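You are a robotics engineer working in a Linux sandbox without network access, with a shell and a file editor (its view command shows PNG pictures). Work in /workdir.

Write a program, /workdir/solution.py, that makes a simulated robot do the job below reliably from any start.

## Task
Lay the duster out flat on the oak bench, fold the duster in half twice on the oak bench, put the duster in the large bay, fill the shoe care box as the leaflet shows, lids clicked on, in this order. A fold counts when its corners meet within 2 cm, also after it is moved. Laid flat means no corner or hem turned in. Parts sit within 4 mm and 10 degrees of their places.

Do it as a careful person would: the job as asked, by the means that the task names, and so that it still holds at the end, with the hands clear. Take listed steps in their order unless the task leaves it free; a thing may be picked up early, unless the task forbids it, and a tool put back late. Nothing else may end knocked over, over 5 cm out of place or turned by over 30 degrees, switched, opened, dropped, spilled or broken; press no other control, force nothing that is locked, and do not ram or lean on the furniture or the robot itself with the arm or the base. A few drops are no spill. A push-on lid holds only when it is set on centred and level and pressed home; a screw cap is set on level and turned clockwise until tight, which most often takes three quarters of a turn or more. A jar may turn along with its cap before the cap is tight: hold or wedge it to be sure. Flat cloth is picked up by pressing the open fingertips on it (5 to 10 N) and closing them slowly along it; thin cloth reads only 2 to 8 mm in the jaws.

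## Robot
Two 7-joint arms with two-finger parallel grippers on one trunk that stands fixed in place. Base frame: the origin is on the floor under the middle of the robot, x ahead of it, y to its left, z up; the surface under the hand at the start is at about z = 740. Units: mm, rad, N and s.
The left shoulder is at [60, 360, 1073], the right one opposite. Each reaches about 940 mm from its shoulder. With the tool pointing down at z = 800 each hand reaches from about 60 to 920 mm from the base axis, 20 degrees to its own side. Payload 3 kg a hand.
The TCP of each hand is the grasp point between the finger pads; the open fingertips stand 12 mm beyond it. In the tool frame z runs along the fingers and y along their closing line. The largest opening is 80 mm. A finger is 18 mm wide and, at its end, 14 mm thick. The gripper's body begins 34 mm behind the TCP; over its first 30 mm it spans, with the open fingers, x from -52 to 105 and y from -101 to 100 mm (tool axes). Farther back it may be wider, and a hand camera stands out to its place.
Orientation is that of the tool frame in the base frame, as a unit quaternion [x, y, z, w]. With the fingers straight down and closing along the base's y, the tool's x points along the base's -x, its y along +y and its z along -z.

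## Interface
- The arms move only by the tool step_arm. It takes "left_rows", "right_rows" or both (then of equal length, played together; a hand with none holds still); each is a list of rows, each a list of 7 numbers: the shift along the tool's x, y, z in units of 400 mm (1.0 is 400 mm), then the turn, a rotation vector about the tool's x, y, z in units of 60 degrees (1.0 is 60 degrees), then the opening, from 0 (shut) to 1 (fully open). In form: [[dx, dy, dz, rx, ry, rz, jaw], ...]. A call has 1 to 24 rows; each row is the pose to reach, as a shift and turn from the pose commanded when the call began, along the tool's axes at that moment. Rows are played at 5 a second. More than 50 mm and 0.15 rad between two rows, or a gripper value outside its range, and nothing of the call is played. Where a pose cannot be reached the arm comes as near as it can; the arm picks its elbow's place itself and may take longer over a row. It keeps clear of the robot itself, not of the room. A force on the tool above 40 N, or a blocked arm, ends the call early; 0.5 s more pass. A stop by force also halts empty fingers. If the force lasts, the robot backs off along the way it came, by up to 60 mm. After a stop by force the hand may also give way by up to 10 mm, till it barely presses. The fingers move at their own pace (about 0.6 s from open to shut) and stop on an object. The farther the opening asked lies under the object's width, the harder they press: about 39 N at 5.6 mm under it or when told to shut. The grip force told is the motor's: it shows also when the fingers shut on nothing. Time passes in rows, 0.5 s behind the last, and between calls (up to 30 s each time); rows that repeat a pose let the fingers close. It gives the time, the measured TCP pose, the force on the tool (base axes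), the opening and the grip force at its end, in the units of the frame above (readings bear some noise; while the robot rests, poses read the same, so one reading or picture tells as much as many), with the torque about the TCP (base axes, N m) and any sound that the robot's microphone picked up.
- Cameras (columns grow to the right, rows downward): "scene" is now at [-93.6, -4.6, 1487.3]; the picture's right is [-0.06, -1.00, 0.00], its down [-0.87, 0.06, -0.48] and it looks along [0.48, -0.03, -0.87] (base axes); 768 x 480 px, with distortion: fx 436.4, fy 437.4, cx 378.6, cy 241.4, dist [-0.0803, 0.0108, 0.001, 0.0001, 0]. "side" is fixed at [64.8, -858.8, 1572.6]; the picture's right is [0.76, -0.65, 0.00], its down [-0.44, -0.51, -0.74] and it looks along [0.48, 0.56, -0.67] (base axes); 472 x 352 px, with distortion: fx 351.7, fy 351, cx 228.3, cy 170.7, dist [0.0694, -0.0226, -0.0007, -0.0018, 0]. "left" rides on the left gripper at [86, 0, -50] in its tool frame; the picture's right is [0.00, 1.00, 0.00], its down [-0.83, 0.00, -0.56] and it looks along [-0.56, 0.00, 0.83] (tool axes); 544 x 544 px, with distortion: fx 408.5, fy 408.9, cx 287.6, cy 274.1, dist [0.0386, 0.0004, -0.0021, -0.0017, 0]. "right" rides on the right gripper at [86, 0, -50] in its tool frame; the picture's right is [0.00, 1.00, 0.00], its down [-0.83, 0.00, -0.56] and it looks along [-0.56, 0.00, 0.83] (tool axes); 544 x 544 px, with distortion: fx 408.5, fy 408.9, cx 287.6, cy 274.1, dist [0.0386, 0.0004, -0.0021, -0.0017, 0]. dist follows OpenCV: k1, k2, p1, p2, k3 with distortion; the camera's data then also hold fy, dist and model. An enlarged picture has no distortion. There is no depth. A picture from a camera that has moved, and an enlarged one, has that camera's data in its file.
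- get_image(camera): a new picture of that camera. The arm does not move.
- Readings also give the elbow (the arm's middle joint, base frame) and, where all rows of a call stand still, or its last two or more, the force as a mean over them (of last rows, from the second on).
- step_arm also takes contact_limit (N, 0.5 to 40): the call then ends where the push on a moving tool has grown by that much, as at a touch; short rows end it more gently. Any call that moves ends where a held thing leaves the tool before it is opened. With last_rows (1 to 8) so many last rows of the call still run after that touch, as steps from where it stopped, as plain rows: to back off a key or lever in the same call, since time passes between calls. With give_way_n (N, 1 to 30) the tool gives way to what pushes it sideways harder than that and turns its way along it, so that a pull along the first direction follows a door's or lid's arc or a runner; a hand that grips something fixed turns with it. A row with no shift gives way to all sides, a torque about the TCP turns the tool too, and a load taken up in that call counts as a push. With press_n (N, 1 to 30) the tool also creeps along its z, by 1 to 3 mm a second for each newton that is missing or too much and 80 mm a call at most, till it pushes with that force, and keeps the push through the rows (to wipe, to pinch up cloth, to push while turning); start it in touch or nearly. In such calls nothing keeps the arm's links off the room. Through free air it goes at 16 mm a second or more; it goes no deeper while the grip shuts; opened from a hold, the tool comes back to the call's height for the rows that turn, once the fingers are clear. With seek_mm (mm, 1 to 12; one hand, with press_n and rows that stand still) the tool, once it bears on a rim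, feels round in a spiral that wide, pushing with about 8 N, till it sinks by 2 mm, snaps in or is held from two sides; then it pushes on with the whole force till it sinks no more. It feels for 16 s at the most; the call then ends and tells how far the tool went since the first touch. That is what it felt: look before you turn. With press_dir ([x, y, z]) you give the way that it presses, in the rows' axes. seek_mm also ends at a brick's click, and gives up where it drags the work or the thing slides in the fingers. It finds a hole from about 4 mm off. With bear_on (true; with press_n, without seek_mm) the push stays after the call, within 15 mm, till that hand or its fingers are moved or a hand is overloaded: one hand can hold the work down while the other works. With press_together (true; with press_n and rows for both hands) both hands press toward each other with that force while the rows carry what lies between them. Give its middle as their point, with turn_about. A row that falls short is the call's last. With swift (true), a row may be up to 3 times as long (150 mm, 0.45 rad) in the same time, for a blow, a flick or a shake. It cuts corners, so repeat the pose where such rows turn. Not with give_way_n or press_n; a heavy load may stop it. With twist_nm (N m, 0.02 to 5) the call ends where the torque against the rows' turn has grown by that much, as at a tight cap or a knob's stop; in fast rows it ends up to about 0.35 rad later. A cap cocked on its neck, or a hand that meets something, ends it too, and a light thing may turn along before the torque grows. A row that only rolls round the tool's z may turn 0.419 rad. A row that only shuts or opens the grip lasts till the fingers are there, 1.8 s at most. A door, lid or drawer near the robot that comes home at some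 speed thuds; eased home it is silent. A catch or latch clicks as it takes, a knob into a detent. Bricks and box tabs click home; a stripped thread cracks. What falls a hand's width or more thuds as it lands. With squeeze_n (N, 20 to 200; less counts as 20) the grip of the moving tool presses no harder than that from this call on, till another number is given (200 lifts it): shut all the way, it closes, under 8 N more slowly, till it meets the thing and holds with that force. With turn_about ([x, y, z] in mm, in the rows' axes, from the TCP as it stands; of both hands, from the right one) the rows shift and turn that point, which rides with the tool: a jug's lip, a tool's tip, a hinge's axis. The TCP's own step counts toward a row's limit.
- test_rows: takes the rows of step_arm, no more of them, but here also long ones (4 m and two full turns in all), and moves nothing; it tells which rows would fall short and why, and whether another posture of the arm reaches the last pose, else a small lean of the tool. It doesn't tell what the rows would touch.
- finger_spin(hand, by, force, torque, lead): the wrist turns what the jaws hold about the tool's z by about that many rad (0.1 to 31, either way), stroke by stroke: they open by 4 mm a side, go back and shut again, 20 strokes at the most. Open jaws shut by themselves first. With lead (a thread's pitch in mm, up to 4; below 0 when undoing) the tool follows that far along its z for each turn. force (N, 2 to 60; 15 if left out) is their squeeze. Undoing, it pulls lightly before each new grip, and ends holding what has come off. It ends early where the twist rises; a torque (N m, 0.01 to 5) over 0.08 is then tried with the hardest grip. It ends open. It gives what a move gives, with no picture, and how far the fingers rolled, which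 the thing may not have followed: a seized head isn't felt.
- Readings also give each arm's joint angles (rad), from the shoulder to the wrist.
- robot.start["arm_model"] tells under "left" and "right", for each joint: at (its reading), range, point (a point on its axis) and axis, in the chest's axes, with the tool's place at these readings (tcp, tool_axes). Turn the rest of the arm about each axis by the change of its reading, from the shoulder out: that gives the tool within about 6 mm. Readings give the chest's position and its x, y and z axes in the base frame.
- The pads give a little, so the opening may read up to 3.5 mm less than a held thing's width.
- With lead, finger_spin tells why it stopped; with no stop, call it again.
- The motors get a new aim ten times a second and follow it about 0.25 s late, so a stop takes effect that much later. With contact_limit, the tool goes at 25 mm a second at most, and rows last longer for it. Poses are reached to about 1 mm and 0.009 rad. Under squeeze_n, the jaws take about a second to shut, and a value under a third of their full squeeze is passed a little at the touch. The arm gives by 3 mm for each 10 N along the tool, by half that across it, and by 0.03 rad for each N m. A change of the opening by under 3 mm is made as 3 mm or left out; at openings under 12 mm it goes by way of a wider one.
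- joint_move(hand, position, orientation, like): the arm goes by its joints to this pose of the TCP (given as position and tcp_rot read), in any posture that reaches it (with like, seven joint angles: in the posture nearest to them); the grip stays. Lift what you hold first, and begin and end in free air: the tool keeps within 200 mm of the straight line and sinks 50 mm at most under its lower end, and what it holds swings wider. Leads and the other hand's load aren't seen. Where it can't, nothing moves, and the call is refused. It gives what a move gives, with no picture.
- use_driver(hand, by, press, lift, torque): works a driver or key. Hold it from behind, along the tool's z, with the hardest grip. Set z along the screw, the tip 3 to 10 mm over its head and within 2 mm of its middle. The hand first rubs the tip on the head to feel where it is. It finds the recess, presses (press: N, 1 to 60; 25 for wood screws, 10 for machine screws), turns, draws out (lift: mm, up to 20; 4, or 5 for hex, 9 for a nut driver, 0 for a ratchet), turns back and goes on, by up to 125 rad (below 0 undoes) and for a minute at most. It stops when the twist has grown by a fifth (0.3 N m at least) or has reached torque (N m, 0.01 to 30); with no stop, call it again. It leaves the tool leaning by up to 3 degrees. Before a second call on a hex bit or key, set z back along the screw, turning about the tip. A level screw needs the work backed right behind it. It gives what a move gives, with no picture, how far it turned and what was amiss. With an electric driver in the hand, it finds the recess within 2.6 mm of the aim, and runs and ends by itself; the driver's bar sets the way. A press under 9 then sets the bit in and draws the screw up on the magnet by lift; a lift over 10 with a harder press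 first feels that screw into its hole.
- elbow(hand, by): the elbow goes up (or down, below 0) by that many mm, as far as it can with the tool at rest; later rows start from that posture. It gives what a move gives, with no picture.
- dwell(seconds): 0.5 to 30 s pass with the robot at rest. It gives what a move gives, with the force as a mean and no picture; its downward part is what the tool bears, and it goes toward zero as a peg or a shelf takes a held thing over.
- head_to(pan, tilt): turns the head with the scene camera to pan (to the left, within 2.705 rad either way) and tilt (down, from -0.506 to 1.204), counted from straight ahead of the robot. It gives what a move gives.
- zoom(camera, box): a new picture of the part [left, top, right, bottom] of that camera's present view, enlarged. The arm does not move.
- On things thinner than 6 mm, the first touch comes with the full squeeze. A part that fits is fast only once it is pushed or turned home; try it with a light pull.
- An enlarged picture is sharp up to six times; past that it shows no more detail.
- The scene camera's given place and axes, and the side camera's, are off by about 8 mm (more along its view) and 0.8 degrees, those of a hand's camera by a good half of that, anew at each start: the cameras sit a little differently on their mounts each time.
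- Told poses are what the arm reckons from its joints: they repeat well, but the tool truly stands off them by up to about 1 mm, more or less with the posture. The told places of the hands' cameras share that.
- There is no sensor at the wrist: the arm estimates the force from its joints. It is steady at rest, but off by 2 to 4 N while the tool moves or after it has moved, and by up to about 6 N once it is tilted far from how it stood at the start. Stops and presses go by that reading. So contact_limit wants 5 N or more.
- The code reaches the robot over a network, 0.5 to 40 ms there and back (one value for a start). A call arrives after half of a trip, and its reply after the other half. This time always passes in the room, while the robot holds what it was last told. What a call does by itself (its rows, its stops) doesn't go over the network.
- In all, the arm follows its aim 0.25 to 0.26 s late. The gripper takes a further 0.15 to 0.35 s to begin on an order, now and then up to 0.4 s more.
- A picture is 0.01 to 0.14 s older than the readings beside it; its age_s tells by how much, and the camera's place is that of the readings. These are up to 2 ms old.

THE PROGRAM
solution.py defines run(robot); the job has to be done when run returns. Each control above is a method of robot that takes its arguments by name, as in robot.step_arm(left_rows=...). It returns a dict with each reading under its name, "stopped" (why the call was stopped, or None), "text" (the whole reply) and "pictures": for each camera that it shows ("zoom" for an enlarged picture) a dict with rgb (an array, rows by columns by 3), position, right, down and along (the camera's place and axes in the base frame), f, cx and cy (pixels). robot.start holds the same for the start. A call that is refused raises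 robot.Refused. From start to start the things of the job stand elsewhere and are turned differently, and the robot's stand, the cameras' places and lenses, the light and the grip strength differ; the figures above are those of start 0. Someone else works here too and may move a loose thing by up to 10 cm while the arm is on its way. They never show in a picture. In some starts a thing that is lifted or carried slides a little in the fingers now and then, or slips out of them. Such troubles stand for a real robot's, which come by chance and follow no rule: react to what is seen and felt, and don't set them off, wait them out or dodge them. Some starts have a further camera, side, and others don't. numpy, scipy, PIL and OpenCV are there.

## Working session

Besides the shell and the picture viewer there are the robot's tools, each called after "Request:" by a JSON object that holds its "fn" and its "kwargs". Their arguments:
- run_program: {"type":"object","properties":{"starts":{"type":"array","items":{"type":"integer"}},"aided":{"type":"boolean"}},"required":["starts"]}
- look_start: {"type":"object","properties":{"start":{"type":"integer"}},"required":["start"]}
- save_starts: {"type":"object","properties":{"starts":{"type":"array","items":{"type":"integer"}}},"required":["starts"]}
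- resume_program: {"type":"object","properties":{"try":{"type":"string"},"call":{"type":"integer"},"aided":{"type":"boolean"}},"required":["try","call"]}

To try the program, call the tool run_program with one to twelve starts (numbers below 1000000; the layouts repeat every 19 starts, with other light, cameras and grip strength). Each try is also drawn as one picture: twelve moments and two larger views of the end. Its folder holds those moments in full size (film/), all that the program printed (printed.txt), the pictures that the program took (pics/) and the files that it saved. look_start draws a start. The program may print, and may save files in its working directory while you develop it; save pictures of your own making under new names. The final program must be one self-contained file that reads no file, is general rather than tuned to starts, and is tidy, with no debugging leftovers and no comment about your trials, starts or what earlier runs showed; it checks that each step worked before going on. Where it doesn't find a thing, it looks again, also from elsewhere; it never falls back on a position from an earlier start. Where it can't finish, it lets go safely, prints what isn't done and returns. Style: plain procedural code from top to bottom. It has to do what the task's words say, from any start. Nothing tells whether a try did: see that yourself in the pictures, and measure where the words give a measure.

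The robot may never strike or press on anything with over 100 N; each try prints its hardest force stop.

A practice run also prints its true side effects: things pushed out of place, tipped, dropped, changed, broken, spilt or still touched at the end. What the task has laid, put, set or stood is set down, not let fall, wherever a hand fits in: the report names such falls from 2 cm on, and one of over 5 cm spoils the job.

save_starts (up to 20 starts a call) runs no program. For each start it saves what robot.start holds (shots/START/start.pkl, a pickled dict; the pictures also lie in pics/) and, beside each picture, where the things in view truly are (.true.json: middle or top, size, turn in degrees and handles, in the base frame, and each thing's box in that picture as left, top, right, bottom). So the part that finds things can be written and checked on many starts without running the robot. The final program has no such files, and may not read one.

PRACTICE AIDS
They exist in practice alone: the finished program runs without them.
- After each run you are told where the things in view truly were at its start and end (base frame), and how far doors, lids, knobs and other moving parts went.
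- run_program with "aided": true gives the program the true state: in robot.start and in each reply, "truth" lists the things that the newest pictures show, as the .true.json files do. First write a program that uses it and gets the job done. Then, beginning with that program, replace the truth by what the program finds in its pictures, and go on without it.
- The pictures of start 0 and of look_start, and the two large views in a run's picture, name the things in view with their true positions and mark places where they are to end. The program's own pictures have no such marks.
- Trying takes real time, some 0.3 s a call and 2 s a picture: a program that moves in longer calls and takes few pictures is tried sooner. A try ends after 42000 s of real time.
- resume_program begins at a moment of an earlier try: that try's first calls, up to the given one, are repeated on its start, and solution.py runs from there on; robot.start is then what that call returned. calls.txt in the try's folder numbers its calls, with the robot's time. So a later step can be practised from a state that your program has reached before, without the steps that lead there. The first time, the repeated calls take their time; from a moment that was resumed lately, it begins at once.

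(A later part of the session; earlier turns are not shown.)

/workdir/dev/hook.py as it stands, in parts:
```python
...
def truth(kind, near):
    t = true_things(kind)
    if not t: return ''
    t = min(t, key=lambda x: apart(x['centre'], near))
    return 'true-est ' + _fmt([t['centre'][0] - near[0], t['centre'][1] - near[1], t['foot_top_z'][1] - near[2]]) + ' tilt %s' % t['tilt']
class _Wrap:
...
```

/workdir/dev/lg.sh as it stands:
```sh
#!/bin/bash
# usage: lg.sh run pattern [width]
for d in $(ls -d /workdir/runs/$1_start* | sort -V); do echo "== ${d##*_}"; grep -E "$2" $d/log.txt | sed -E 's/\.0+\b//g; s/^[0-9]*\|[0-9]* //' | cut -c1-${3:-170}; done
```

Request:
{"fn": "run_program", "kwargs": {"starts": [114,115,116,117,118,119,120,121,123,125,126,129], "aided": true}}

```text
start 114: the program ran to its end; ended at 183 s after 120 calls; force stops 0; side effects: none; picture: runs/047_start114/film.png
truly, at the start (base frame, mm): duster middle [439.0, -38.0, 758.0], its own corners [[504.0, -127.0, 757.0], [449.0, -74.0, 741.0], [364.0, -21.0, 741.0], [402.0, -136.0, 746.0]], 27% lying open; oak bench top [645.0, -62.0, 740.0], turned -90.0 degrees; large bay top [488.0, -406.0, 748.0], turned -96.0 degrees; shoe care box middle [550.0, -412.0, 758.0], turned -96.0 degrees; polish tin middle [471.0, 247.0, 755.0], turned -94.0 degrees; polish tin middle [482.0, 397.0, 755.0], turned -94.0 degrees; polish tin middle [476.0, 322.0, 755.0], turned -94.0 degrees; polish dauber middle [692.0, 326.0, 790.0], turned -94.0 degrees; polish dauber middle [697.0, 386.0, 790.0], turned -94.0 degrees; shining brush middle [631.0, 270.0, 763.0], turned -94.0 degrees; polish lid middle [561.0, 316.0, 750.0], turned -94.0 degrees; polish lid middle [555.0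, 241.0, 750.0], turned -94.0 degrees; polish lid middle [567.0, 390.0, 750.0], turned -94.0 degrees; polish tray middle [576.0, 315.0, 756.0], turned -94.0 degrees; shoe care leaflet middle [775.0, -62.0, 873.0], turned -90.0 degrees; yellow t-shirt middle [742.0, 549.0, 772.0], its own corners (two of the hem, then the upper outer ends) [[821.0, 553.0, 741.0], [749.0, 545.0, 741.0], [693.0, 648.0, 741.0], [796.0, 472.0, 741.0]], the middle of its top edge [658.0, 572.0, 745.0], 20% lying open
truly, at the end (base frame, mm): duster middle [492.0, -407.0, 752.0], its own corners [[571.0, -348.0, 755.0], [568.0, -348.0, 749.0], [570.0, -344.0, 750.0], [563.0, -346.0, 752.0]], 26% lying open; oak bench top [645.0, -62.0, 740.0], turned -90.0 degrees; large bay top [488.0, -406.0, 748.0], turned -96.0 degrees; shoe care box middle [550.0, -412.0, 758.0], turned -96.0 degrees; polish tin middle [471.0, 247.0, 755.0], turned -94.0 degrees; polish tin middle [482.0, 397.0, 755.0], turned -94.0 degrees; polish tin middle [476.0, 322.0, 755.0], turned -94.0 degrees; polish dauber middle [692.0, 326.0, 790.0], turned -94.0 degrees; polish dauber middle [697.0, 386.0, 790.0], turned -94.0 degrees; shining brush middle [631.0, 270.0, 763.0], turned -94.0 degrees; polish lid middle [561.0, 316.0, 750.0], turned -94.0 degrees; polish lid middle [555.0, 241.0, 750.0], turned -94.0 degrees; polish lid middle [567.0, 390.0, 750.0], turned -94.0 degrees; polish tray middle [576.0, 315.0, 756.0], turned -94.0 degrees; yellow t-shirt middle [742.0, 549.0, 772.0], its own corners (two of the hem, then the upper outer ends) [[821.0, 553.0, 741.0], [749.0, 545.0, 741.0], [693.0, 648.0, 741.0], [796.0, 472.0, 741.0]], the middle of its top edge [658.0, 572.0, 745.0], 20% lying open

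start 115: the program ran to its end; ended at 79 s after 50 calls; force stops 0; side effects: none; picture: runs/047_start115/film.png
truly, at the start (base frame, mm): duster middle [539.0, -138.0, 758.0], its own corners [[604.0, -227.0, 757.0], [549.0, -174.0, 741.0], [464.0, -121.0, 741.0], [502.0, -236.0, 746.0]], 27% lying open; oak bench top [745.0, -162.0, 740.0], turned -90.0 degrees; large bay top [546.0, -499.0, 748.0], turned -82.0 degrees; shoe care box middle [608.0, -490.0, 758.0], turned -82.0 degrees; polish tin middle [563.0, 116.0, 755.0], turned -91.0 degrees; polish tin middle [564.0, 266.0, 755.0], turned -91.0 degrees; polish tin middle [564.0, 191.0, 755.0], turned -91.0 degrees; polish dauber middle [779.0, 209.0, 790.0], turned -91.0 degrees; polish dauber middle [779.0, 269.0, 790.0], turned -91.0 degrees; shining brush middle [721.0, 149.0, 763.0], turned -91.0 degrees; polish lid middle [649.0, 190.0, 750.0], turned -91.0 degrees; polish lid middle [648.0, 115.0, 750.0], turned -91.0 degrees; polish lid middle [649.0, 265.0, 750.0], turned -91.0 degrees; polish tray middle [664.0, 190.0, 756.0], turned -91.0 degrees; yellow t-shirt middle [842.0, 449.0, 772.0], its own corners (two of the hem, then the upper outer ends) [[921.0, 453.0, 741.0], [849.0, 445.0, 741.0], [793.0, 548.0, 741.0], [897.0, 372.0, 741.0]], the middle of its top edge [758.0, 472.0, 745.0], 20% lying open
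truly, at the end (base frame, mm): duster middle [539.0, -139.0, 755.0], its own corners [[600.0, -229.0, 750.0], [547.0, -177.0, 741.0], [464.0, -121.0, 741.0], [497.0, -240.0, 743.0]], 29% lying open; oak bench top [745.0, -162.0, 740.0], turned -90.0 degrees; large bay top [546.0, -499.0, 748.0], turned -82.0 degrees; shoe care box middle [608.0, -490.0, 758.0], turned -82.0 degrees; polish tin middle [563.0, 116.0, 755.0], turned -91.0 degrees; polish tin middle [564.0, 266.0, 755.0], turned -91.0 degrees; polish tin middle [564.0, 191.0, 755.0], turned -91.0 degrees; polish dauber middle [779.0, 209.0, 790.0], turned -91.0 degrees; polish dauber middle [779.0, 269.0, 790.0], turned -91.0 degrees; shining brush middle [721.0, 149.0, 763.0], turned -91.0 degrees; polish lid middle [649.0, 190.0, 750.0], turned -91.0 degrees; polish lid middle [648.0, 115.0, 750.0], turned -91.0 degrees; polish lid middle [649.0, 265.0, 750.0], turned -91.0 degrees; polish tray middle [664.0, 190.0, 756.0], turned -91.0 degrees

start 116: the program ran to its end; ended at 104 s after 75 calls; force stops 0; side effects: none; picture: runs/047_start116/film.png
truly, at the start (base frame, mm): duster middle [539.0, 62.0, 758.0], its own corners [[604.0, -27.0, 757.0], [549.0, 26.0, 741.0], [464.0, 79.0, 741.0], [502.0, -36.0, 746.0]], 27% lying open; oak bench top [745.0, 38.0, 740.0], turned -90.0 degrees; large bay top [617.0, -260.0, 748.0], turned -98.0 degrees; shoe care box middle [679.0, -268.0, 758.0], turned -98.0 degrees; polish tin middle [560.0, 293.0, 755.0], turned -90.0 degrees; polish tin middle [560.0, 443.0, 755.0], turned -90.0 degrees; polish tin middle [560.0, 368.0, 755.0], turned -90.0 degrees; polish dauber middle [775.0, 388.0, 790.0], turned -90.0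 degrees; polish dauber middle [775.0, 448.0, 790.0], turned -90.0 degrees; shining brush middle [718.0, 328.0, 763.0], turned -90.0 degrees; polish lid middle [645.0, 368.0, 750.0], turned -90.0 degrees; polish lid middle [645.0, 293.0, 750.0], turned -90.0 degrees; polish lid middle [645.0, 443.0, 750.0], turned -90.0 degrees; polish tray middle [660.0, 368.0, 756.0], turned -90.0 degrees; shoe care leaflet middle [875.0, 38.0, 873.0], turned -90.0 degrees
truly, at the end (base frame, mm): duster middle [524.0, -37.0, 743.0], its own corners [[675.0, -25.0, 748.0], [390.0, -94.0, 746.0], [391.0, -133.0, 746.0], [676.0, -71.0, 741.0]], 47% lying open; oak bench top [745.0, 38.0, 740.0], turned -90.0 degrees; large bay top [617.0, -260.0, 748.0], turned -98.0 degrees; shoe care box middle [679.0, -268.0, 758.0], turned -98.0 degrees; polish tin middle [560.0, 293.0, 755.0], turned -90.0 degrees; polish tin middle [560.0, 443.0, 755.0], turned -90.0 degrees; polish tin middle [560.0, 368.0, 755.0], turned -90.0 degrees; polish dauber middle [775.0, 388.0, 790.0], turned -90.0 degrees; polish dauber middle [775.0, 448.0, 790.0], turned -90.0 degrees; shining brush middle [718.0, 328.0, 763.0], turned -90.0 degrees; polish lid middle [645.0, 368.0, 750.0], turned -90.0 degrees; polish lid middle [645.0, 293.0, 750.0], turned -90.0 degrees; polish lid middle [645.0, 443.0, 750.0], turned -90.0 degrees; polish tray middle [660.0, 368.0, 756.0], turned -90.0 degrees

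start 117: the program ran to its end; ended at 179 s after 119 calls; force stops 0; side effects: none; picture: runs/047_start117/film.png
truly, at the start (base frame, mm): duster middle [539.0, -38.0, 758.0], its own corners [[604.0, -127.0, 757.0], [549.0, -74.0, 741.0], [464.0, -21.0, 741.0], [502.0, -136.0, 746.0]], 27% lying open; oak bench top [745.0, -62.0, 740.0], turned -90.0 degrees; large bay top [568.0, -354.0, 748.0], turned -105.0 degrees; shoe care box middle [629.0, -370.0, 758.0], turned -105.0 degrees; polish tin middle [574.0, 218.0, 755.0], turned -91.0 degrees; polish tin middle [576.0, 368.0, 755.0], turned -91.0 degrees; polish tin middle [575.0, 293.0, 755.0], turned -91.0 degrees; polish dauber middle [790.0, 310.0, 790.0], turned -91.0 degrees; polish dauber middle [791.0, 370.0, 790.0], turned -91.0 degrees; shining brush middle [733.0, 251.0, 763.0], turned -91.0 degrees; polish lid middle [660.0, 292.0, 750.0], turned -91.0 degrees; polish lid middle [659.0, 217.0, 750.0], turned -91.0 degrees; polish lid middle [661.0, 367.0, 750.0], turned -91.0 degrees; polish tray middle [675.0, 292.0, 756.0], turned -91.0 degrees; shoe care leaflet middle [875.0, -62.0, 873.0], turned -90.0 degrees
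truly, at the end (base frame, mm): duster middle [570.0, -356.0, 752.0], its own corners [[657.0, -306.0, 756.0], [652.0, -307.0, 749.0], [650.0, -300.0, 749.0], [655.0, -306.0, 752.0]], 26% lying open; oak bench top [745.0, -62.0, 740.0], turned -90.0 degrees; large bay top [568.0, -354.0, 748.0], turned -105.0 degrees; shoe care box middle [629.0, -370.0, 758.0], turned -105.0 degrees; polish tin middle [574.0, 218.0, 755.0], turned -91.0 degrees; polish tin middle [576.0, 368.0, 755.0], turned -91.0 degrees; polish tin middle [575.0, 293.0, 755.0], turned -91.0 degrees; polish dauber middle [790.0, 310.0, 790.0], turned -91.0 degrees; polish dauber middle [791.0, 370.0, 790.0], turned -91.0 degrees; shining brush middle [733.0, 251.0, 763.0], turned -91.0 degrees; polish lid middle [660.0, 292.0, 750.0], turned -91.0 degrees; polish lid middle [659.0, 217.0, 750.0], turned -91.0 degrees; polish lid middle [661.0, 367.0, 750.0], turned -91.0 degrees; polish tray middle [675.0, 292.0, 756.0], turned -91.0 degrees

start 118: the program ran to its end; ended at 133 s after 88 calls; force stops 0; side effects: sc cloth is still touched; picture: runs/047_start118/film.png
truly, at the start (base frame, mm): duster middle [489.0, 12.0, 758.0], its own corners [[554.0, -77.0, 757.0], [499.0, -24.0, 741.0], [414.0, 29.0, 741.0], [452.0, -86.0, 746.0]], 27% lying open; oak bench top [695.0, -12.0, 740.0], turned -90.0 degrees; large bay top [537.0, -342.0, 748.0], turned -97.0 degrees; shoe care box middle [599.0, -350.0, 758.0], turned -97.0 degrees; polish tin middle [510.0, 244.0, 755.0], turned -90.0 degrees; polish tin middle [510.0, 394.0, 755.0], turned -90.0 degrees; polish tin middle [510.0, 319.0, 755.0], turned -90.0 degrees; polish dauber middle [725.0, 339.0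, 790.0], turned -90.0 degrees; polish dauber middle [725.0, 399.0, 790.0], turned -90.0 degrees; shining brush middle [668.0, 279.0, 763.0], turned -90.0 degrees; polish lid middle [595.0, 319.0, 750.0], turned -90.0 degrees; polish lid middle [595.0, 244.0, 750.0], turned -90.0 degrees; polish lid middle [595.0, 394.0, 750.0], turned -90.0 degrees; polish tray middle [610.0, 319.0, 756.0], turned -90.0 degrees; shoe care leaflet middle [825.0, -12.0, 873.0], turned -90.0 degrees
truly, at the end (base frame, mm): duster middle [498.0, 23.0, 768.0], its own corners [[509.0, -50.0, 830.0], [575.0, -53.0, 741.0], [605.0, -18.0, 741.0], [506.0, -44.0, 836.0]], 29% lying open; oak bench top [695.0, -12.0, 740.0], turned -90.0 degrees; large bay top [537.0, -342.0, 748.0], turned -97.0 degrees; shoe care box middle [599.0, -350.0, 758.0], turned -97.0 degrees; polish tin middle [510.0, 244.0, 755.0], turned -90.0 degrees; polish tin middle [510.0, 394.0, 755.0], turned -90.0 degrees; polish tin middle [510.0, 319.0, 755.0], turned -90.0 degrees; polish dauber middle [725.0, 339.0, 790.0], turned -90.0 degrees; polish dauber middle [725.0, 399.0, 790.0], turned -90.0 degrees; shining brush middle [668.0, 279.0, 763.0], turned -90.0 degrees; polish lid middle [595.0, 319.0, 750.0], turned -90.0 degrees; polish lid middle [595.0, 244.0, 750.0], turned -90.0 degrees; polish lid middle [595.0, 394.0, 750.0], turned -90.0 degrees; polish tray middle [610.0, 319.0, 756.0], turned -90.0 degrees; shoe care leaflet middle [825.0, -12.0, 873.0], turned -90.0 degrees

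start 119: the program ran to its end; ended at 176 s after 118 calls; force stops 0; side effects: none; picture: runs/047_start119/film.png
truly, at the start (base frame, mm): duster middle [489.0, 62.0, 758.0], its own corners [[554.0, -27.0, 757.0], [499.0, 26.0, 741.0], [414.0, 79.0, 741.0], [452.0, -36.0, 746.0]], 27% lying open; oak bench top [695.0, 38.0, 740.0], turned -90.0 degrees; large bay top [540.0, -303.0, 748.0], turned -97.0 degrees; shoe care box middle [602.0, -311.0, 758.0], turned -97.0 degrees; polish tin middle [507.0, 316.0, 755.0], turned -95.0 degrees; polish tin middle [520.0, 466.0, 755.0], turned -95.0 degrees; polish tin middle [513.0, 391.0, 755.0], turned -95.0 degrees; polish dauber middle [729.0, 392.0, 790.0], turned -95.0 degrees; polish dauber middle [734.0, 452.0, 790.0], turned -95.0 degrees; shining brush middle [667.0, 338.0, 763.0], turned -95.0 degrees; polish lid middle [598.0, 384.0, 750.0], turned -95.0 degrees; polish lid middle [591.0, 309.0, 750.0], turned -95.0 degrees; polish lid middle [605.0, 458.0, 750.0], turned -95.0 degrees; polish tray middle [613.0, 382.0, 756.0], turned -95.0 degrees; shoe care leaflet middle [825.0, 38.0, 873.0], turned -90.0 degrees
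truly, at the end (base frame, mm): duster middle [540.0, -313.0, 754.0], its own corners [[563.0, -256.0, 756.0], [620.0, -268.0, 749.0], [622.0, -236.0, 749.0], [615.0, -263.0, 756.0]], 26% lying open; oak bench top [695.0, 38.0, 740.0], turned -90.0 degrees; large bay top [540.0, -303.0, 748.0], turned -97.0 degrees; shoe care box middle [602.0, -311.0, 758.0], turned -97.0 degrees; polish tin middle [507.0, 316.0, 755.0], turned -95.0 degrees; polish tin middle [520.0, 466.0, 755.0], turned -95.0 degrees; polish tin middle [513.0, 391.0, 755.0], turned -95.0 degrees; polish dauber middle [729.0, 392.0, 790.0], turned -95.0 degrees; polish dauber middle [734.0, 452.0, 790.0], turned -95.0 degrees; shining brush middle [667.0, 338.0, 763.0], turned -95.0 degrees; polish lid middle [598.0, 384.0, 750.0], turned -95.0 degrees; polish lid middle [591.0, 309.0, 750.0], turned -95.0 degrees; polish lid middle [605.0, 458.0, 750.0], turned -95.0 degrees; polish tray middle [613.0, 382.0, 756.0], turned -95.0 degrees

start 120: the program ran to its end; ended at 181 s after 120 calls; force stops 0; side effects: none; picture: runs/047_start120/film.png
truly, at the start (base frame, mm): duster middle [439.0, 12.0, 758.0], its own corners [[504.0, -77.0, 757.0], [449.0, -24.0, 741.0], [364.0, 29.0, 741.0], [402.0, -86.0, 746.0]], 27% lying open; oak bench top [645.0, -12.0, 740.0], turned -90.0 degrees; large bay top [481.0, -314.0, 748.0], turned -121.0 degrees; shoe care box middle [535.0, -346.0, 758.0], turned -121.0 degrees; polish tin middle [474.0, 269.0, 755.0], turned -90.0 degrees; polish tin middle [473.0, 419.0, 755.0], turned -90.0 degrees; polish tin middle [473.0, 344.0, 755.0], turned -90.0 degrees; polish dauber middle [688.0, 365.0, 790.0], turned -90.0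 degrees; polish dauber middle [688.0, 425.0, 790.0], turned -90.0 degrees; shining brush middle [632.0, 305.0, 763.0], turned -90.0 degrees; polish lid middle [558.0, 344.0, 750.0], turned -90.0 degrees; polish lid middle [559.0, 269.0, 750.0], turned -90.0 degrees; polish lid middle [558.0, 419.0, 750.0], turned -90.0 degrees; polish tray middle [573.0, 344.0, 756.0], turned -90.0 degrees; shoe care leaflet middle [775.0, -12.0, 873.0], turned -90.0 degrees
truly, at the end (base frame, mm): duster middle [483.0, -309.0, 752.0], its own corners [[577.0, -292.0, 763.0], [574.0, -286.0, 749.0], [573.0, -264.0, 749.0], [578.0, -275.0, 749.0]], 27% lying open; oak bench top [645.0, -12.0, 740.0], turned -90.0 degrees; large bay top [481.0, -314.0, 748.0], turned -121.0 degrees; shoe care box middle [535.0, -346.0, 758.0], turned -121.0 degrees; polish tin middle [474.0, 269.0, 755.0], turned -90.0 degrees; polish tin middle [473.0, 419.0, 755.0], turned -90.0 degrees; polish tin middle [473.0, 344.0, 755.0], turned -90.0 degrees; polish dauber middle [688.0, 365.0, 790.0], turned -90.0 degrees; polish dauber middle [688.0, 425.0, 790.0], turned -90.0 degrees; shining brush middle [632.0, 305.0, 763.0], turned -90.0 degrees; polish lid middle [558.0, 344.0, 750.0], turned -90.0 degrees; polish lid middle [559.0, 269.0, 750.0], turned -90.0 degrees; polish lid middle [558.0, 419.0, 750.0], turned -90.0 degrees; polish tray middle [573.0, 344.0, 756.0], turned -90.0 degrees; yellow t-shirt middle [742.0, 599.0, 772.0], its own corners (two of the hem, then the upper outer ends) [[821.0, 603.0, 741.0], [749.0, 595.0, 741.0], [693.0, 697.0, 741.0], [797.0, 522.0, 741.0]], the middle of its top edge [658.0, 621.0, 745.0], 20% lying open

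start 121: the program ran to its end; ended at 183 s after 125 calls; force stops 0; side effects: none; picture: runs/047_start121/film.png
truly, at the start (base frame, mm): duster middle [439.0, -38.0, 758.0], its own corners [[504.0, -127.0, 757.0], [449.0, -74.0, 741.0], [364.0, -21.0, 741.0], [402.0, -136.0, 746.0]], 27% lying open; oak bench top [645.0, -62.0, 740.0], turned -90.0 degrees; large bay top [466.0, -317.0, 748.0], turned -117.0 degrees; shoe care box middle [522.0, -345.0, 758.0], turned -117.0 degrees; polish tin middle [493.0, 231.0, 755.0], turned -91.0 degrees; polish tin middle [494.0, 381.0, 755.0], turned -91.0 degrees; polish tin middle [493.0, 306.0, 755.0], turned -91.0 degrees; polish dauber middle [709.0, 324.0, 790.0], turned -91.0 degrees; polish dauber middle [709.0, 384.0, 790.0], turned -91.0 degrees; shining brush middle [651.0, 264.0, 763.0], turned -91.0 degrees; polish lid middle [578.0, 305.0, 750.0], turned -91.0 degrees; polish lid middle [578.0, 230.0, 750.0], turned -91.0 degrees; polish lid middle [579.0, 380.0, 750.0], turned -91.0 degrees; polish tray middle [593.0, 305.0, 756.0], turned -91.0 degrees; shoe care leaflet middle [781.0, -58.0, 873.0], turned -90.0 degrees; yellow t-shirt middle [742.0, 549.0, 772.0], its own corners (two of the hem, then the upper outer ends) [[821.0, 553.0, 741.0], [749.0, 545.0, 741.0], [693.0, 648.0, 741.0], [796.0, 472.0, 741.0]], the middle of its top edge [658.0, 572.0, 745.0], 20% lying open
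truly, at the end (base frame, mm): duster middle [464.0, -320.0, 752.0], its own corners [[556.0, -287.0, 756.0], [556.0, -289.0, 749.0], [557.0, -287.0, 750.0], [557.0, -288.0, 752.0]], 26% lying open; oak bench top [645.0, -62.0, 740.0], turned -90.0 degrees; large bay top [466.0, -317.0, 748.0], turned -117.0 degrees; shoe care box middle [522.0, -345.0, 758.0], turned -117.0 degrees; polish tin middle [493.0, 231.0, 755.0], turned -91.0 degrees; polish tin middle [494.0, 381.0, 755.0], turned -91.0 degrees; polish tin middle [493.0, 306.0, 755.0], turned -91.0 degrees; polish dauber middle [709.0, 324.0, 790.0], turned -91.0 degrees; polish dauber middle [709.0, 384.0, 790.0], turned -91.0 degrees; shining brush middle [651.0, 264.0, 763.0], turned -91.0 degrees; polish lid middle [578.0, 305.0, 750.0], turned -91.0 degrees; polish lid middle [578.0, 230.0, 750.0], turned -91.0 degrees; polish lid middle [579.0, 380.0, 750.0], turned -91.0 degrees; polish tray middle [593.0, 305.0, 756.0], turned -91.0 degrees; yellow t-shirt middle [742.0, 549.0, 772.0], its own corners (two of the hem, then the upper outer ends) [[821.0, 553.0, 741.0], [749.0, 545.0, 741.0], [693.0, 648.0, 741.0], [796.0, 472.0, 741.0]], the middle of its top edge [658.0, 572.0, 745.0], 20% lying open

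start 123: the program ran to its end; ended at 107 s after 76 calls; force stops 0; side effects: none; picture: runs/047_start123/film.png
truly, at the start (base frame, mm): duster middle [489.0, 62.0, 758.0], its own corners [[554.0, -27.0, 757.0], [499.0, 26.0, 741.0], [414.0, 79.0, 741.0], [452.0, -36.0, 746.0]], 27% lying open; oak bench top [695.0, 38.0, 740.0], turned -90.0 degrees; large bay top [555.0, -264.0, 748.0], turned -121.0 degrees; shoe care box middle [609.0, -296.0, 758.0], turned -121.0 degrees; polish tin middle [538.0, 334.0, 755.0], turned -93.0 degrees; polish tin middle [546.0, 484.0, 755.0], turned -93.0 degrees; polish tin middle [542.0, 409.0, 755.0], turned -93.0 degrees; polish dauber middle [758.0, 418.0, 790.0], turned -93.0 degrees; polish dauber middle [761.0, 478.0, 790.0], turned -93.0 degrees; shining brush middle [698.0, 361.0, 763.0], turned -93.0 degrees; polish lid middle [627.0, 405.0, 750.0], turned -93.0 degrees; polish lid middle [623.0, 330.0, 750.0], turned -93.0 degrees; polish lid middle [631.0, 480.0, 750.0], turned -93.0 degrees; polish tray middle [642.0, 404.0, 756.0], turned -93.0 degrees
truly, at the end (base frame, mm): duster middle [478.0, -37.0, 743.0], its own corners [[617.0, -124.0, 751.0], [341.0, -92.0, 760.0], [324.0, -82.0, 746.0], [614.0, -116.0, 742.0]], 52% lying open; oak bench top [695.0, 38.0, 740.0], turned -90.0 degrees; large bay top [555.0, -264.0, 748.0], turned -121.0 degrees; shoe care box middle [609.0, -296.0, 758.0], turned -121.0 degrees; polish tin middle [538.0, 334.0, 755.0], turned -93.0 degrees; polish tin middle [546.0, 484.0, 755.0], turned -93.0 degrees; polish tin middle [542.0, 409.0, 755.0], turned -93.0 degrees; polish dauber middle [758.0, 418.0, 790.0], turned -93.0 degrees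; polish dauber middle [761.0, 478.0, 790.0], turned -93.0 degrees; shining brush middle [698.0, 361.0, 763.0], turned -93.0 degrees; polish lid middle [627.0, 405.0, 750.0], turned -93.0 degrees; polish lid middle [623.0, 330.0, 750.0], turned -93.0 degrees; polish lid middle [631.0, 480.0, 750.0], turned -93.0 degrees; polish tray middle [642.0, 404.0, 756.0], turned -93.0 degrees

start 125: the program ran to its end; ended at 147 s after 99 calls; force stops 0; side effects: none; picture: runs/047_start125/film.png
truly, at the start (base frame, mm): duster middle [439.0, -88.0, 758.0], its own corners [[504.0, -177.0, 757.0], [449.0, -124.0, 741.0], [364.0, -71.0, 741.0], [402.0, -186.0, 746.0]], 27% lying open; oak bench top [645.0, -112.0, 740.0], turned -90.0 degrees; large bay top [478.0, -354.0, 748.0], turned -117.0 degrees; shoe care box middle [534.0, -382.0, 758.0], turned -117.0 degrees; polish tin middle [478.0, 170.0, 755.0], turned -87.0 degrees; polish tin middle [470.0, 319.0, 755.0], turned -87.0 degrees; polish tin middle [474.0, 244.0, 755.0], turned -87.0 degrees; polish dauber middle [688.0, 275.0, 790.0], turned -87.0 degrees; polish dauber middle [685.0, 335.0, 790.0], turned -87.0 degrees; shining brush middle [634.0, 213.0, 763.0], turned -87.0 degrees; polish lid middle [559.0, 249.0, 750.0], turned -87.0 degrees; polish lid middle [563.0, 174.0, 750.0], turned -87.0 degrees; polish lid middle [555.0, 324.0, 750.0], turned -87.0 degrees; shoe care leaflet middle [775.0, -112.0, 873.0], turned -90.0 degrees; polish tray middle [574.0, 250.0, 756.0], turned -87.0 degrees
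truly, at the end (base frame, mm): duster middle [454.0, -24.0, 749.0], its own corners [[524.0, -125.0, 745.0], [523.0, -134.0, 741.0], [491.0, 8.0, 741.0], [426.0, 55.0, 743.0]], 31% lying open; oak bench top [645.0, -112.0, 740.0], turned -90.0 degrees; large bay top [478.0, -354.0, 748.0], turned -117.0 degrees; shoe care box middle [534.0, -382.0, 758.0], turned -117.0 degrees; polish tin middle [478.0, 170.0, 755.0], turned -87.0 degrees; polish tin middle [470.0, 319.0, 755.0], turned -87.0 degrees; polish tin middle [474.0, 244.0, 755.0], turned -87.0 degrees; polish dauber middle [688.0, 275.0, 790.0], turned -87.0 degrees; polish dauber middle [685.0, 335.0, 790.0], turned -87.0 degrees; shining brush middle [634.0, 213.0, 763.0], turned -87.0 degrees; polish lid middle [559.0, 249.0, 750.0], turned -87.0 degrees; polish lid middle [563.0, 174.0, 750.0], turned -87.0 degrees; polish lid middle [555.0, 324.0, 750.0], turned -87.0 degrees; polish tray middle [574.0, 250.0, 756.0], turned -87.0 degrees; yellow t-shirt middle [742.0, 499.0, 772.0], its own corners (two of the hem, then the upper outer ends) [[821.0, 503.0, 741.0], [749.0, 495.0, 741.0], [693.0, 597.0, 741.0], [797.0, 422.0, 741.0]], the middle of its top edge [658.0, 521.0, 745.0], 20% lying open; shoe care leaflet middle [775.0, -112.0, 873.0], turned -90.0 degrees

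start 126: the program ran to its end; ended at 133 s after 87 calls; force stops 0; side effects: sc cloth is still touched; picture: runs/047_start126/film.png
truly, at the start (base frame, mm): duster middle [439.0, -138.0, 758.0], its own corners [[504.0, -227.0, 757.0], [449.0, -174.0, 741.0], [364.0, -121.0, 741.0], [402.0, -236.0, 746.0]], 27% lying open; oak bench top [645.0, -162.0, 740.0], turned -90.0 degrees; large bay top [458.0, -450.0, 748.0], turned -115.0 degrees; shoe care box middle [515.0, -475.0, 758.0], turned -115.0 degrees; polish tin middle [458.0, 122.0, 755.0], turned -94.0 degrees; polish tin middle [469.0, 272.0, 755.0], turned -94.0 degrees; polish tin middle [464.0, 197.0, 755.0], turned -94.0 degrees; polish dauber middle [680.0, 201.0, 790.0], turned -94.0 degrees; polish dauber middle [684.0, 261.0, 790.0], turned -94.0 degrees; shining brush middle [618.0, 145.0, 763.0], turned -94.0 degrees; polish lid middle [549.0, 190.0, 750.0], turned -94.0 degrees; polish lid middle [543.0, 116.0, 750.0], turned -94.0 degrees; polish lid middle [554.0, 265.0, 750.0], turned -94.0 degrees; polish tray middle [563.0, 189.0, 756.0], turned -94.0 degrees; shoe care leaflet middle [788.0, -174.0, 873.0], turned -92.0 degrees; yellow t-shirt middle [742.0, 449.0, 772.0], its own corners (two of the hem, then the upper outer ends) [[821.0, 453.0, 741.0], [749.0, 445.0, 741.0], [693.0, 548.0, 741.0], [797.0, 372.0, 741.0]], the middle of its top edge [658.0, 472.0, 745.0], 20% lying open
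truly, at the end (base frame, mm): duster middle [442.0, -126.0, 770.0], its own corners [[458.0, -162.0, 853.0], [502.0, -201.0, 741.0], [539.0, -178.0, 741.0], [460.0, -187.0, 832.0]], 28% lying open; oak bench top [645.0, -162.0, 740.0], turned -90.0 degrees; large bay top [458.0, -450.0, 748.0], turned -115.0 degrees; shoe care box middle [515.0, -475.0, 758.0], turned -115.0 degrees; polish tin middle [458.0, 122.0, 755.0], turned -94.0 degrees; polish tin middle [469.0, 272.0, 755.0], turned -94.0 degrees; polish tin middle [464.0, 197.0, 755.0], turned -94.0 degrees; polish dauber middle [680.0, 201.0, 790.0], turned -94.0 degrees; polish dauber middle [684.0, 261.0, 790.0], turned -94.0 degrees; shining brush middle [618.0, 145.0, 763.0], turned -94.0 degrees; polish lid middle [549.0, 190.0, 750.0], turned -94.0 degrees; polish lid middle [543.0, 116.0, 750.0], turned -94.0 degrees; polish lid middle [554.0, 265.0, 750.0], turned -94.0 degrees; polish tray middle [563.0, 189.0, 756.0], turned -94.0 degrees; shoe care leaflet middle [788.0, -174.0, 873.0], turned -92.0 degrees

start 129: the program ran to its end; ended at 174 s after 116 calls; force stops 0; side effects: none; picture: runs/047_start129/film.png
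truly, at the start (base frame, mm): duster middle [589.0, 12.0, 758.0], its own corners [[654.0, -77.0, 757.0], [599.0, -24.0, 741.0], [514.0, 29.0, 741.0], [552.0, -86.0, 746.0]], 27% lying open; oak bench top [795.0, -12.0, 740.0], turned -90.0 degrees; large bay top [605.0, -251.0, 748.0], turned -112.0 degrees; shoe care box middle [663.0, -274.0, 758.0], turned -112.0 degrees; polish tin middle [608.0, 294.0, 755.0], turned -98.0 degrees; polish tin middle [629.0, 443.0, 755.0], turned -98.0 degrees; polish tin middle [619.0, 369.0, 755.0], turned -98.0 degrees; polish dauber middle [835.0, 358.0, 790.0], turned -98.0 degrees; polish dauber middle [843.0, 418.0, 790.0], turned -98.0 degrees; shining brush middle [770.0, 307.0, 763.0], turned -98.0 degrees; polish lid middle [703.0, 357.0, 750.0], turned -98.0 degrees; polish lid middle [693.0, 282.0, 750.0], turned -98.0 degrees; polish lid middle [714.0, 431.0, 750.0], turned -98.0 degrees; polish tray middle [718.0, 355.0, 756.0], turned -98.0 degrees
truly, at the end (base frame, mm): duster middle [609.0, -248.0, 755.0], its own corners [[681.0, -221.0, 772.0], [575.0, -197.0, 749.0], [711.0, -214.0, 749.0], [702.0, -212.0, 751.0]], 24% lying open; oak bench top [795.0, -12.0, 740.0], turned -90.0 degrees; large bay top [605.0, -251.0, 748.0], turned -112.0 degrees; shoe care box middle [663.0, -274.0, 758.0], turned -112.0 degrees; polish tin middle [608.0, 294.0, 755.0], turned -98.0 degrees; polish tin middle [629.0, 443.0, 755.0], turned -98.0 degrees; polish tin middle [619.0, 369.0, 755.0], turned -98.0 degrees; polish dauber middle [835.0, 358.0, 790.0], turned -98.0 degrees; polish dauber middle [843.0, 418.0, 790.0], turned -98.0 degrees; shining brush middle [770.0, 307.0, 763.0], turned -98.0 degrees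; polish lid middle [703.0, 357.0, 750.0], turned -98.0 degrees; polish lid middle [693.0, 282.0, 750.0], turned -98.0 degrees; polish lid middle [714.0, 431.0, 750.0], turned -98.0 degrees; polish tray middle [718.0, 355.0, 756.0], turned -98.0 degrees
```

```bash
cd /workdir; dev/lg.sh 047 'VARIANT|guess|opened|wiped|FOLD1|SPREAD|STUCK|pinched2|landed2|released2|Error' 130 | sed -E 's/^edge.*VARIANT/VARIANT/; s/^sheet \[\[[-0-9,]*\],stray,[0-9.]*,yaw,[-0-9.]*,\[[-0-9,]*\]\]//' | awk '/^==/{printf "\n%s",$0;next}{printf " | %s",$0}' | sed -E 's/left/L/g; s/right/R/g; s/,0\]/]/g'
```

```text
== start114 | VARIANT 0 | guess L [4.1,0.17] | guess R [-4,-0.97] | opened L [c0[18,-16,20],c3[12,-26,1]] | opened R [c1[-9,-15,17],c2[-16,-29,5]] | wiped L [c0[18,20,3],c3[10,24,1]] | wiped R [c1[-11,20,6],c2[-18,20,3]] |  FOLD1 [7,2,15][7,6,12][[578,-123,741],[286,-138,744]] | pinched2 R [c0[3,-19,7],c3[2,-19,6]] | guess [17,2.2,-2] | landed2 R [c0[2,-20,14],c1[14,-27,1],c2[26,-24,2],c3[2,-19,12]] | released2 R [c0[15,-22,10],c1[15,-26,1],c2[26,-23,1],c3[12,-14,6]] |  SPREAD 16[[1,-12,4],[-6,-15,-3],[4,-12,-3]] c3 [517,-52,744] |  SPREAD 15[[1,-12,4],[-6,-13,-3],[4,-12,-3]] c3 [578,-120,744] | sheet None SPREAD 9[[-1,-8,3],[-2,-5,-3],[2,-7,-2]] c3 [563,-346,752]
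== start115 | VARIANT 1 | STUCK no corner of the duster could be picked up
== start116 | VARIANT 2 | guess L [-1.4,-11] | guess R [-10.6,-2.9] | opened L [c0[12,13,6],c3[6,-33,1]] | opened R [c1[-11,9,5],c2[-19,-36,7]] | wiped L [c0[2,80,7],c3[3,33,1]] | wiped R [c1[-13,18,4],c2[-14,-16,1]] |  FOLD1 [-1,46,7][-1,39][[676,-71,741],[391,-133,746]] | STUCK the first fold is not even
== start117 | VARIANT 3 | guess L [6,3.3] | guess R [1.4,-0.88] | opened L [c0[10,-12,28],c3[8,-27,1]] | opened R [c1[-10,-15,18],c2[-15,-29,5]] | wiped L [c0[11,18,6],c3[7,24,1]] | wiped R [c1[-11,21,9],c2[-16,21,3]] |  FOLD1 [4,-1,15][5,8,13][[678,-138,741],[384,-146,744]] | pinched2 R [c0[7,-23,5],c3[0,-16,5]] | guess [0,18,-2] | landed2 R [c0[7,-23,13],c1[12,-24,1],c2[29,-16,1],c3[0,-16,14]] | released2 R [c0[21,-26,11],c1[12,-26,1],c2[29,-18,1],c3[17,-22,9]] |  SPREAD 20[[3,-3,1],[-9,-2,-5],[9,6,-5]] c3 [633,-88,746] |  SPREAD 19[[3,-2,2],[-9,-1,-4],[9,6,-4]] c3 [714,-91,745] | sheet None SPREAD 12[[0,-2,4],[-2,3,-3],[5,6,-3]] c3 [655,-306,752]
== start118 | VARIANT 4 | guess L [-2.8,-1.1] | guess R [-2.5,-0.91] | opened L [c0[10,-15,22],c3[6,-29,1]] | opened R [c1[-5,-12,23],c2[-15,-29,6]] | wiped L [c0[13,26,9],c3[6,26,1]] | wiped R [c1[-7,25,10],c2[-16,27,2]] |  FOLD1 [5,8,20][9,5,12][[622,-111,741],[328,-112,744]] | pinched2 R [c0[3,-18,6],c3[-1,-13,11]] | guess False | STUCK the duster's free end does not lie straight
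== start119 | VARIANT 5 | guess L [-0.11,-7.6] | guess R [-2.2,-3.9] | opened L [c0[14,13,5],c3[5,-33,1]] | opened R [c1[-6,-4,16],c2[-14,-34,7]] | wiped L [c0[12,73,10],c3[3,28,1]] | wiped R [c1[1,14,17],c2[-16,27,5]] |  FOLD1 [9,45,4][19,-14,7][[630,-83,741],[340,-95,747]] | pinched2 R [c0[5,32,16],c3[2,-16,10]] | guess [1.2,17,-2] | landed2 R [c0[8,31,26],c1[-16,4,1],c2[32,-25,1],c3[2,-16,18]] | released2 R [c0[17,29,13],c1[-20,3,1],c2[27,-28,1],c3[11,-21,5]] |  SPREAD 59[[0,51,5],[-38,24,-3],[9,-7,-3]] c3 [577,-37,744] |  FOLD1 [-51,8,5][-44,-45][[644,-26,744],[651,-17,741]] | sheet None FOLD1 [-52,7][-2,-32][[615,-263,756],[622,-236,749]]
== start120 | VARIANT 6 | guess L [0.14,-0.96] | guess R [-4.8,3.3] | opened L [c0[14,-15,21],c3[12,-27,1]] | opened R [c1[-10,-15,18],c2[-15,-29,5]] | wiped L [c0[15,18,4],c3[12,23,1]] | wiped R [c1[-11,20,6],c2[-15,21,3]] |  FOLD1 [3,2,17][5,6,11][[574,-90,741],[280,-99,744]] | pinched2 R [c0[2,-16,16],c3[1,-18,5]] | guess [3.4,18.7,-2] | landed2 R [c0[1,-16,25],c1[9,-26,1],c2[28,-13,1],c3[1,-18,14]] | released2 R [c0[21,-24,14],c1[10,-26,1],c2[30,-13,1],c3[13,-24,5]] |  SPREAD 25[[2,0,9],[-12,-2,-2],[9,11,-2]] c3 [527,-45,743] |  SPREAD 25[[2,0,9],[-12,-2,-2],[8,12,-2]] c3 [664,-69,743] | sheet None SPREAD 32[[-16,-5,14],[-12,0],[8,9]] c3 [578,-275,749]
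== start121 | VARIANT 7 | guess L [-3.6,-1.9] | guess R [-1.6,2.8] | opened L [c0[10,-16,22],c3[9,-28,1]] | opened R [c1[-9,-14,17],c2[-15,-30,5]] | wiped L [c0[12,21,5],c3[9,28,1]] | wiped R [c1[-9,27,5],c2[-14,26,3]] |  FOLD1 [2,-1,17][5,8,11][[573,-120,741],[279,-128,744]] | pinched2 R [c0[2,-16,10],c3[1,-15,2]] | guess [6,3.8,-2] | landed2 R [c0[2,-16,18],c1[14,-23,1],c2[29,-18,1],c3[1,-15,10]] | released2 R [c0[24,-18,20],c1[16,-23,1],c2[30,-18,1],c3[14,-17,5]] |  SPREAD 16[[2,0,4],[-11,-9,-2],[3,-3,-2]] c3 [529,-62,743] |  SPREAD 16[[1,1,3],[-12,-7,-2],[2,-2,-2]] c3 [582,-120,743] |  SPREAD 16[[1,1,3],[-13,-6,-2],[1,-2,-2]] c3 [655,-99,743] | sheet None SPREAD 7[[0,1,4],[-1,0,-3],[1,1,-2]] c3 [557,-288,752]
== start123 | VARIANT 8 | guess L [-1.1,-6.5] | guess R [-4.2,-4] | opened L [c0[15,8,7],c3[13,-36,2]] | opened R [c1[7,10,8],c2[-17,-31,7]] | wiped L [c0[14,21,3],c3[6,-10,1]] | wiped R [c1[1,18,3],c2[-16,26,4]] |  FOLD1 [3,-8,9][17,-10,14][[614,-116,742],[324,-82,746]] | STUCK the first fold is not even
== start125 | VARIANT 9 | guess R [2.6,-0.09] | guess L [-7.8,-0.13] | opened R [c0[16,-16,18],c3[6,-26,1]] | opened L [c1[-11,-15,18],c2[-20,-26,5]] | wiped R [c0[14,22,7],c3[4,24,1]] | wiped L [c1[-13,22,10],c2[-22,24,2]] |  FOLD1 [11,3,13][9,5,13][[578,-183,741],[287,-195,744]] | pinched2 R [c0[2,-20,6],c3[14,-15,1]] | guess [9,10,-2] | landed2 R [c0[1,-20,13],c1[21,-27,1]] | released2 R [c0[16,-18,7],c1[22,-27,1]] | STUCK the second fold is not even
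== start126 | VARIANT 10 | guess R [3,-0.62] | guess L [-3,-0.21] | opened R [c0[15,-13,20],c3[7,-27,1]] | opened L [c1[-4,-12,21],c2[-15,-28,6]] | wiped R [c0[14,27,11],c3[5,29,1]] | wiped L [c1[-7,24,9],c2[-17,27,3]] |  FOLD1 [9,7,18][10,5,13][[579,-248,741],[286,-254,744]] | pinched2 R [c0[1,7,29],c3[2,-18,8]] | guess False | STUCK the duster's free end does not lie straight
== start129 | VARIANT 11 | guess L [-0.62,-5.7] | guess R [-5,-6.1] | opened L [c0[5,-9,21],c3[10,-32,1]] | opened R [c1[-8,12,11],c2[-16,-37,8]] | wiped L [c0[1,0,10],c3[5,-8,1]] | wiped R [c1[-5,69,13],c2[-19,28,6]] |  FOLD1 [-1,22,22][14,41,7][[698,-123,741],[408,-85,746]] | pinched2 R [c0[3,-1,21],c3[1,-16,4]] | guess [-2.2,4.6,-2] | landed2 R [c0[2,7,35],c1[-24,81,1],c2[31,-25,1],c3[3,-14,11]] | released2 R [c0[26,5,24],c1[-24,81,1],c2[29,-27,1],c3[19,-14,5]] |  FOLD1 [7,19,11][-54,109][[664,-18,743],[672,-32,741]] |  FOLD1 [-17,13,14][-122,-6][[772,2,743],[786,2,741]] | sheet None FOLD1 [-21,-9,21][-136,17][[702,-212,751],[711,-214,749]]
```

```bash
cd /workdir && for k in 114 117 121 120 118 126 125; do echo -n "$k: "; sed -n '/FOLD1/,$p' runs/047_start$k/log.txt | grep -E "corner|width|pinched \[|hang|TEXT" | head -7 | sed -E 's/^[0-9|]* //; s/true-est//; s/\.0\b//g' | cut -c1-110 | tr '\n' '|'; echo; done; grep -v corner runs/047_start115/log.txt | tail -12 | cut -c1-200;  grep corner runs/047_start115/log.txt | cut -c1-200; ls runs/047_start118/my_* | cat -n | tail -14 | awk '{printf "%d:%s ", $1-1, substr($2,length($2)-7,4)}'; python3 dev/pics.py 270 5 047_114:13,14,15,16,17 047_121:13,14,15,16,17 047_118:13,14,15,16,17 047_126:13,14,15,16,17 047_125:13,14,15,16,17
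```

```text
114: corner right [586,-124.8,742]  [c0[-1,4,14],c3[-8,2,-1]]|corner left [573.8,22.9,742]  []|width 148.1|pinched [[right,[553.8,-102.6,755.9],3.6],[left,[544.1,-3,755.4],3.4]]|hang 3.4 3.5|corner right [521,-65.6,742]  [c1[-11,1,-1],c2[-1,3,-1]]|pinched [[right,[507.8,-248,760.1],3.3]]|
117: corner right [681.3,-142.1,742]  [c0[1,3,14],c3[-3,4,-1]]|corner left [681,0.98,742]  []|width 143.1|pinched [[right,[650.4,-119.2,755.7],3.8],[left,[650.7,-16.7,755.2],10.2]]|hang 10.2 3.5|corner right [638,-91.3,742]  [c1[-14,1,-1],c2[2,9,-1]]|pinched [[right,[610.3,-204.2,759.7],3.8]]|
121: corner right [574.6,-125.8,742]  [c0[0,5,16],c3[-2,6,-1]]|corner left [575.4,21.5,742]  []|width 147.3|pinched [[right,[544.2,-102.2,755.5],4.2],[left,[544.9,-1.4,754.5],3.8]]|hang 3.8 3.8|corner right [530,-65.7,742]  [c1[-11,3,-1],c2[3,8,-1]]|pinched [[right,[522.4,-177.7,759.2],4.2]]|
120: corner right [577.4,-92.6,742]  [c0[0,5,16],c3[-3,3,-1]]|corner left [572.6,55,742]  []|width 147.7|pinched [[right,[545.9,-70.3,755.8],3.5],[left,[541.6,32.1,755.4],6.6]]|hang 3.8 3.5|corner right [532.6,-47.5,742]  [c1[-19,1,-1],c2[1,13,-1]]|pinched [[right,[549.1,-169.4,760.4],2.1]]|
118: corner right [628.2,-114.2,742]  [c0[-1,11,19],c3[-6,3,-1]]|corner left [627.2,34.2,742]  []|width 148.4|pinched [[right,[597.3,-91.3,755.5],3.3],[left,[597,11.3,755.2],4.4]]|hang 4.4 2.6|
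126: corner right [586.6,-251.5,742]  [c0[1,11,17],c3[-8,4,-1]]|corner left [581.6,-105.1,742]  []|width 146.5|pinched [[right,[555.2,-229.3,755.7],3.2],[left,[550.3,-129.2,755.1],3.7]]|hang 3.4 3|
125: corner right [586.5,-186.1,742]  [c0[2,6,12],c3[-9,3,-1]]|corner left [582.4,-38.8,742]  []|width 147.4|pinched [[right,[554.8,-164.1,756.1],3.2],[left,[552.2,-62,755.4],9.6]]|hang 9.3 2.9|corner right [527,-132.9,742]  [c1[-5,2,-1]]|
23|17 mount [1.1,-0.44,-0.84] [0.52,-0.47,3.2] 24 err 9.6
23|17 mount [1.1,-0.52,-1.1] [0.23,-0.67,3.4] 26 err 11.5
24|26 mount [-4.6,2.4,-11.9] [-6.7,-0.30,5.1] 11 err 1.4
25|26 tray 664.0 189.0 300.0 238.0 -0.00
26|26 spot brush [61]
26|26 spot dauber [67,66]
26|26 found [606.6,-488.3,740.0,8.0] [black,brown,cream] [black,cream] {('tin', 'brown'): [565.4, 264.1, 766.3, 0.0], ('tin', 'black'): [563.5, 114.9, 765.7, 0.0], ('tin', 'cream'): [564.3, 189.7, 765
26|26 edge 348.0 [788.0,-203.0,740.0] [653.0,-108.0,740.0] VARIANT 1
32|38   miss left [0.94,-0.39,3.0] 0.00
33|40 pinched [[left,[595.6,-219.9,756.8],0.00]]
34|44   miss left [-1.0,1.0,-4.7] 0.00
50|79 END real 422.4
30|36 corner tip [1.5,146.1,132.1,-172.7] [1.5,132.5] [603.5,-224.1,757.5] true-est [c0[1,-3,0]]
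39|55 corner tip None [2.2,150.1] [607.2,-231.4,742.0] true-est [c0[-7,2,8]]
44|64 corner tip None [2.3,150.3] [607.2,-231.4,742.0] true-est [c0[-7,2,8]]
49|74 corner tip None [2.2,151.3] [607.5,-231.4,742.0] true-est [c0[-7,2,8]]
50|79 STUCK no corner of the duster could be picked up
4:055s 5:057l 6:058r 7:064l 8:065r 9:068l 10:069r 11:071l 12:072r 13:076s 14:078r 15:079l 16:085r 17:088r 
```

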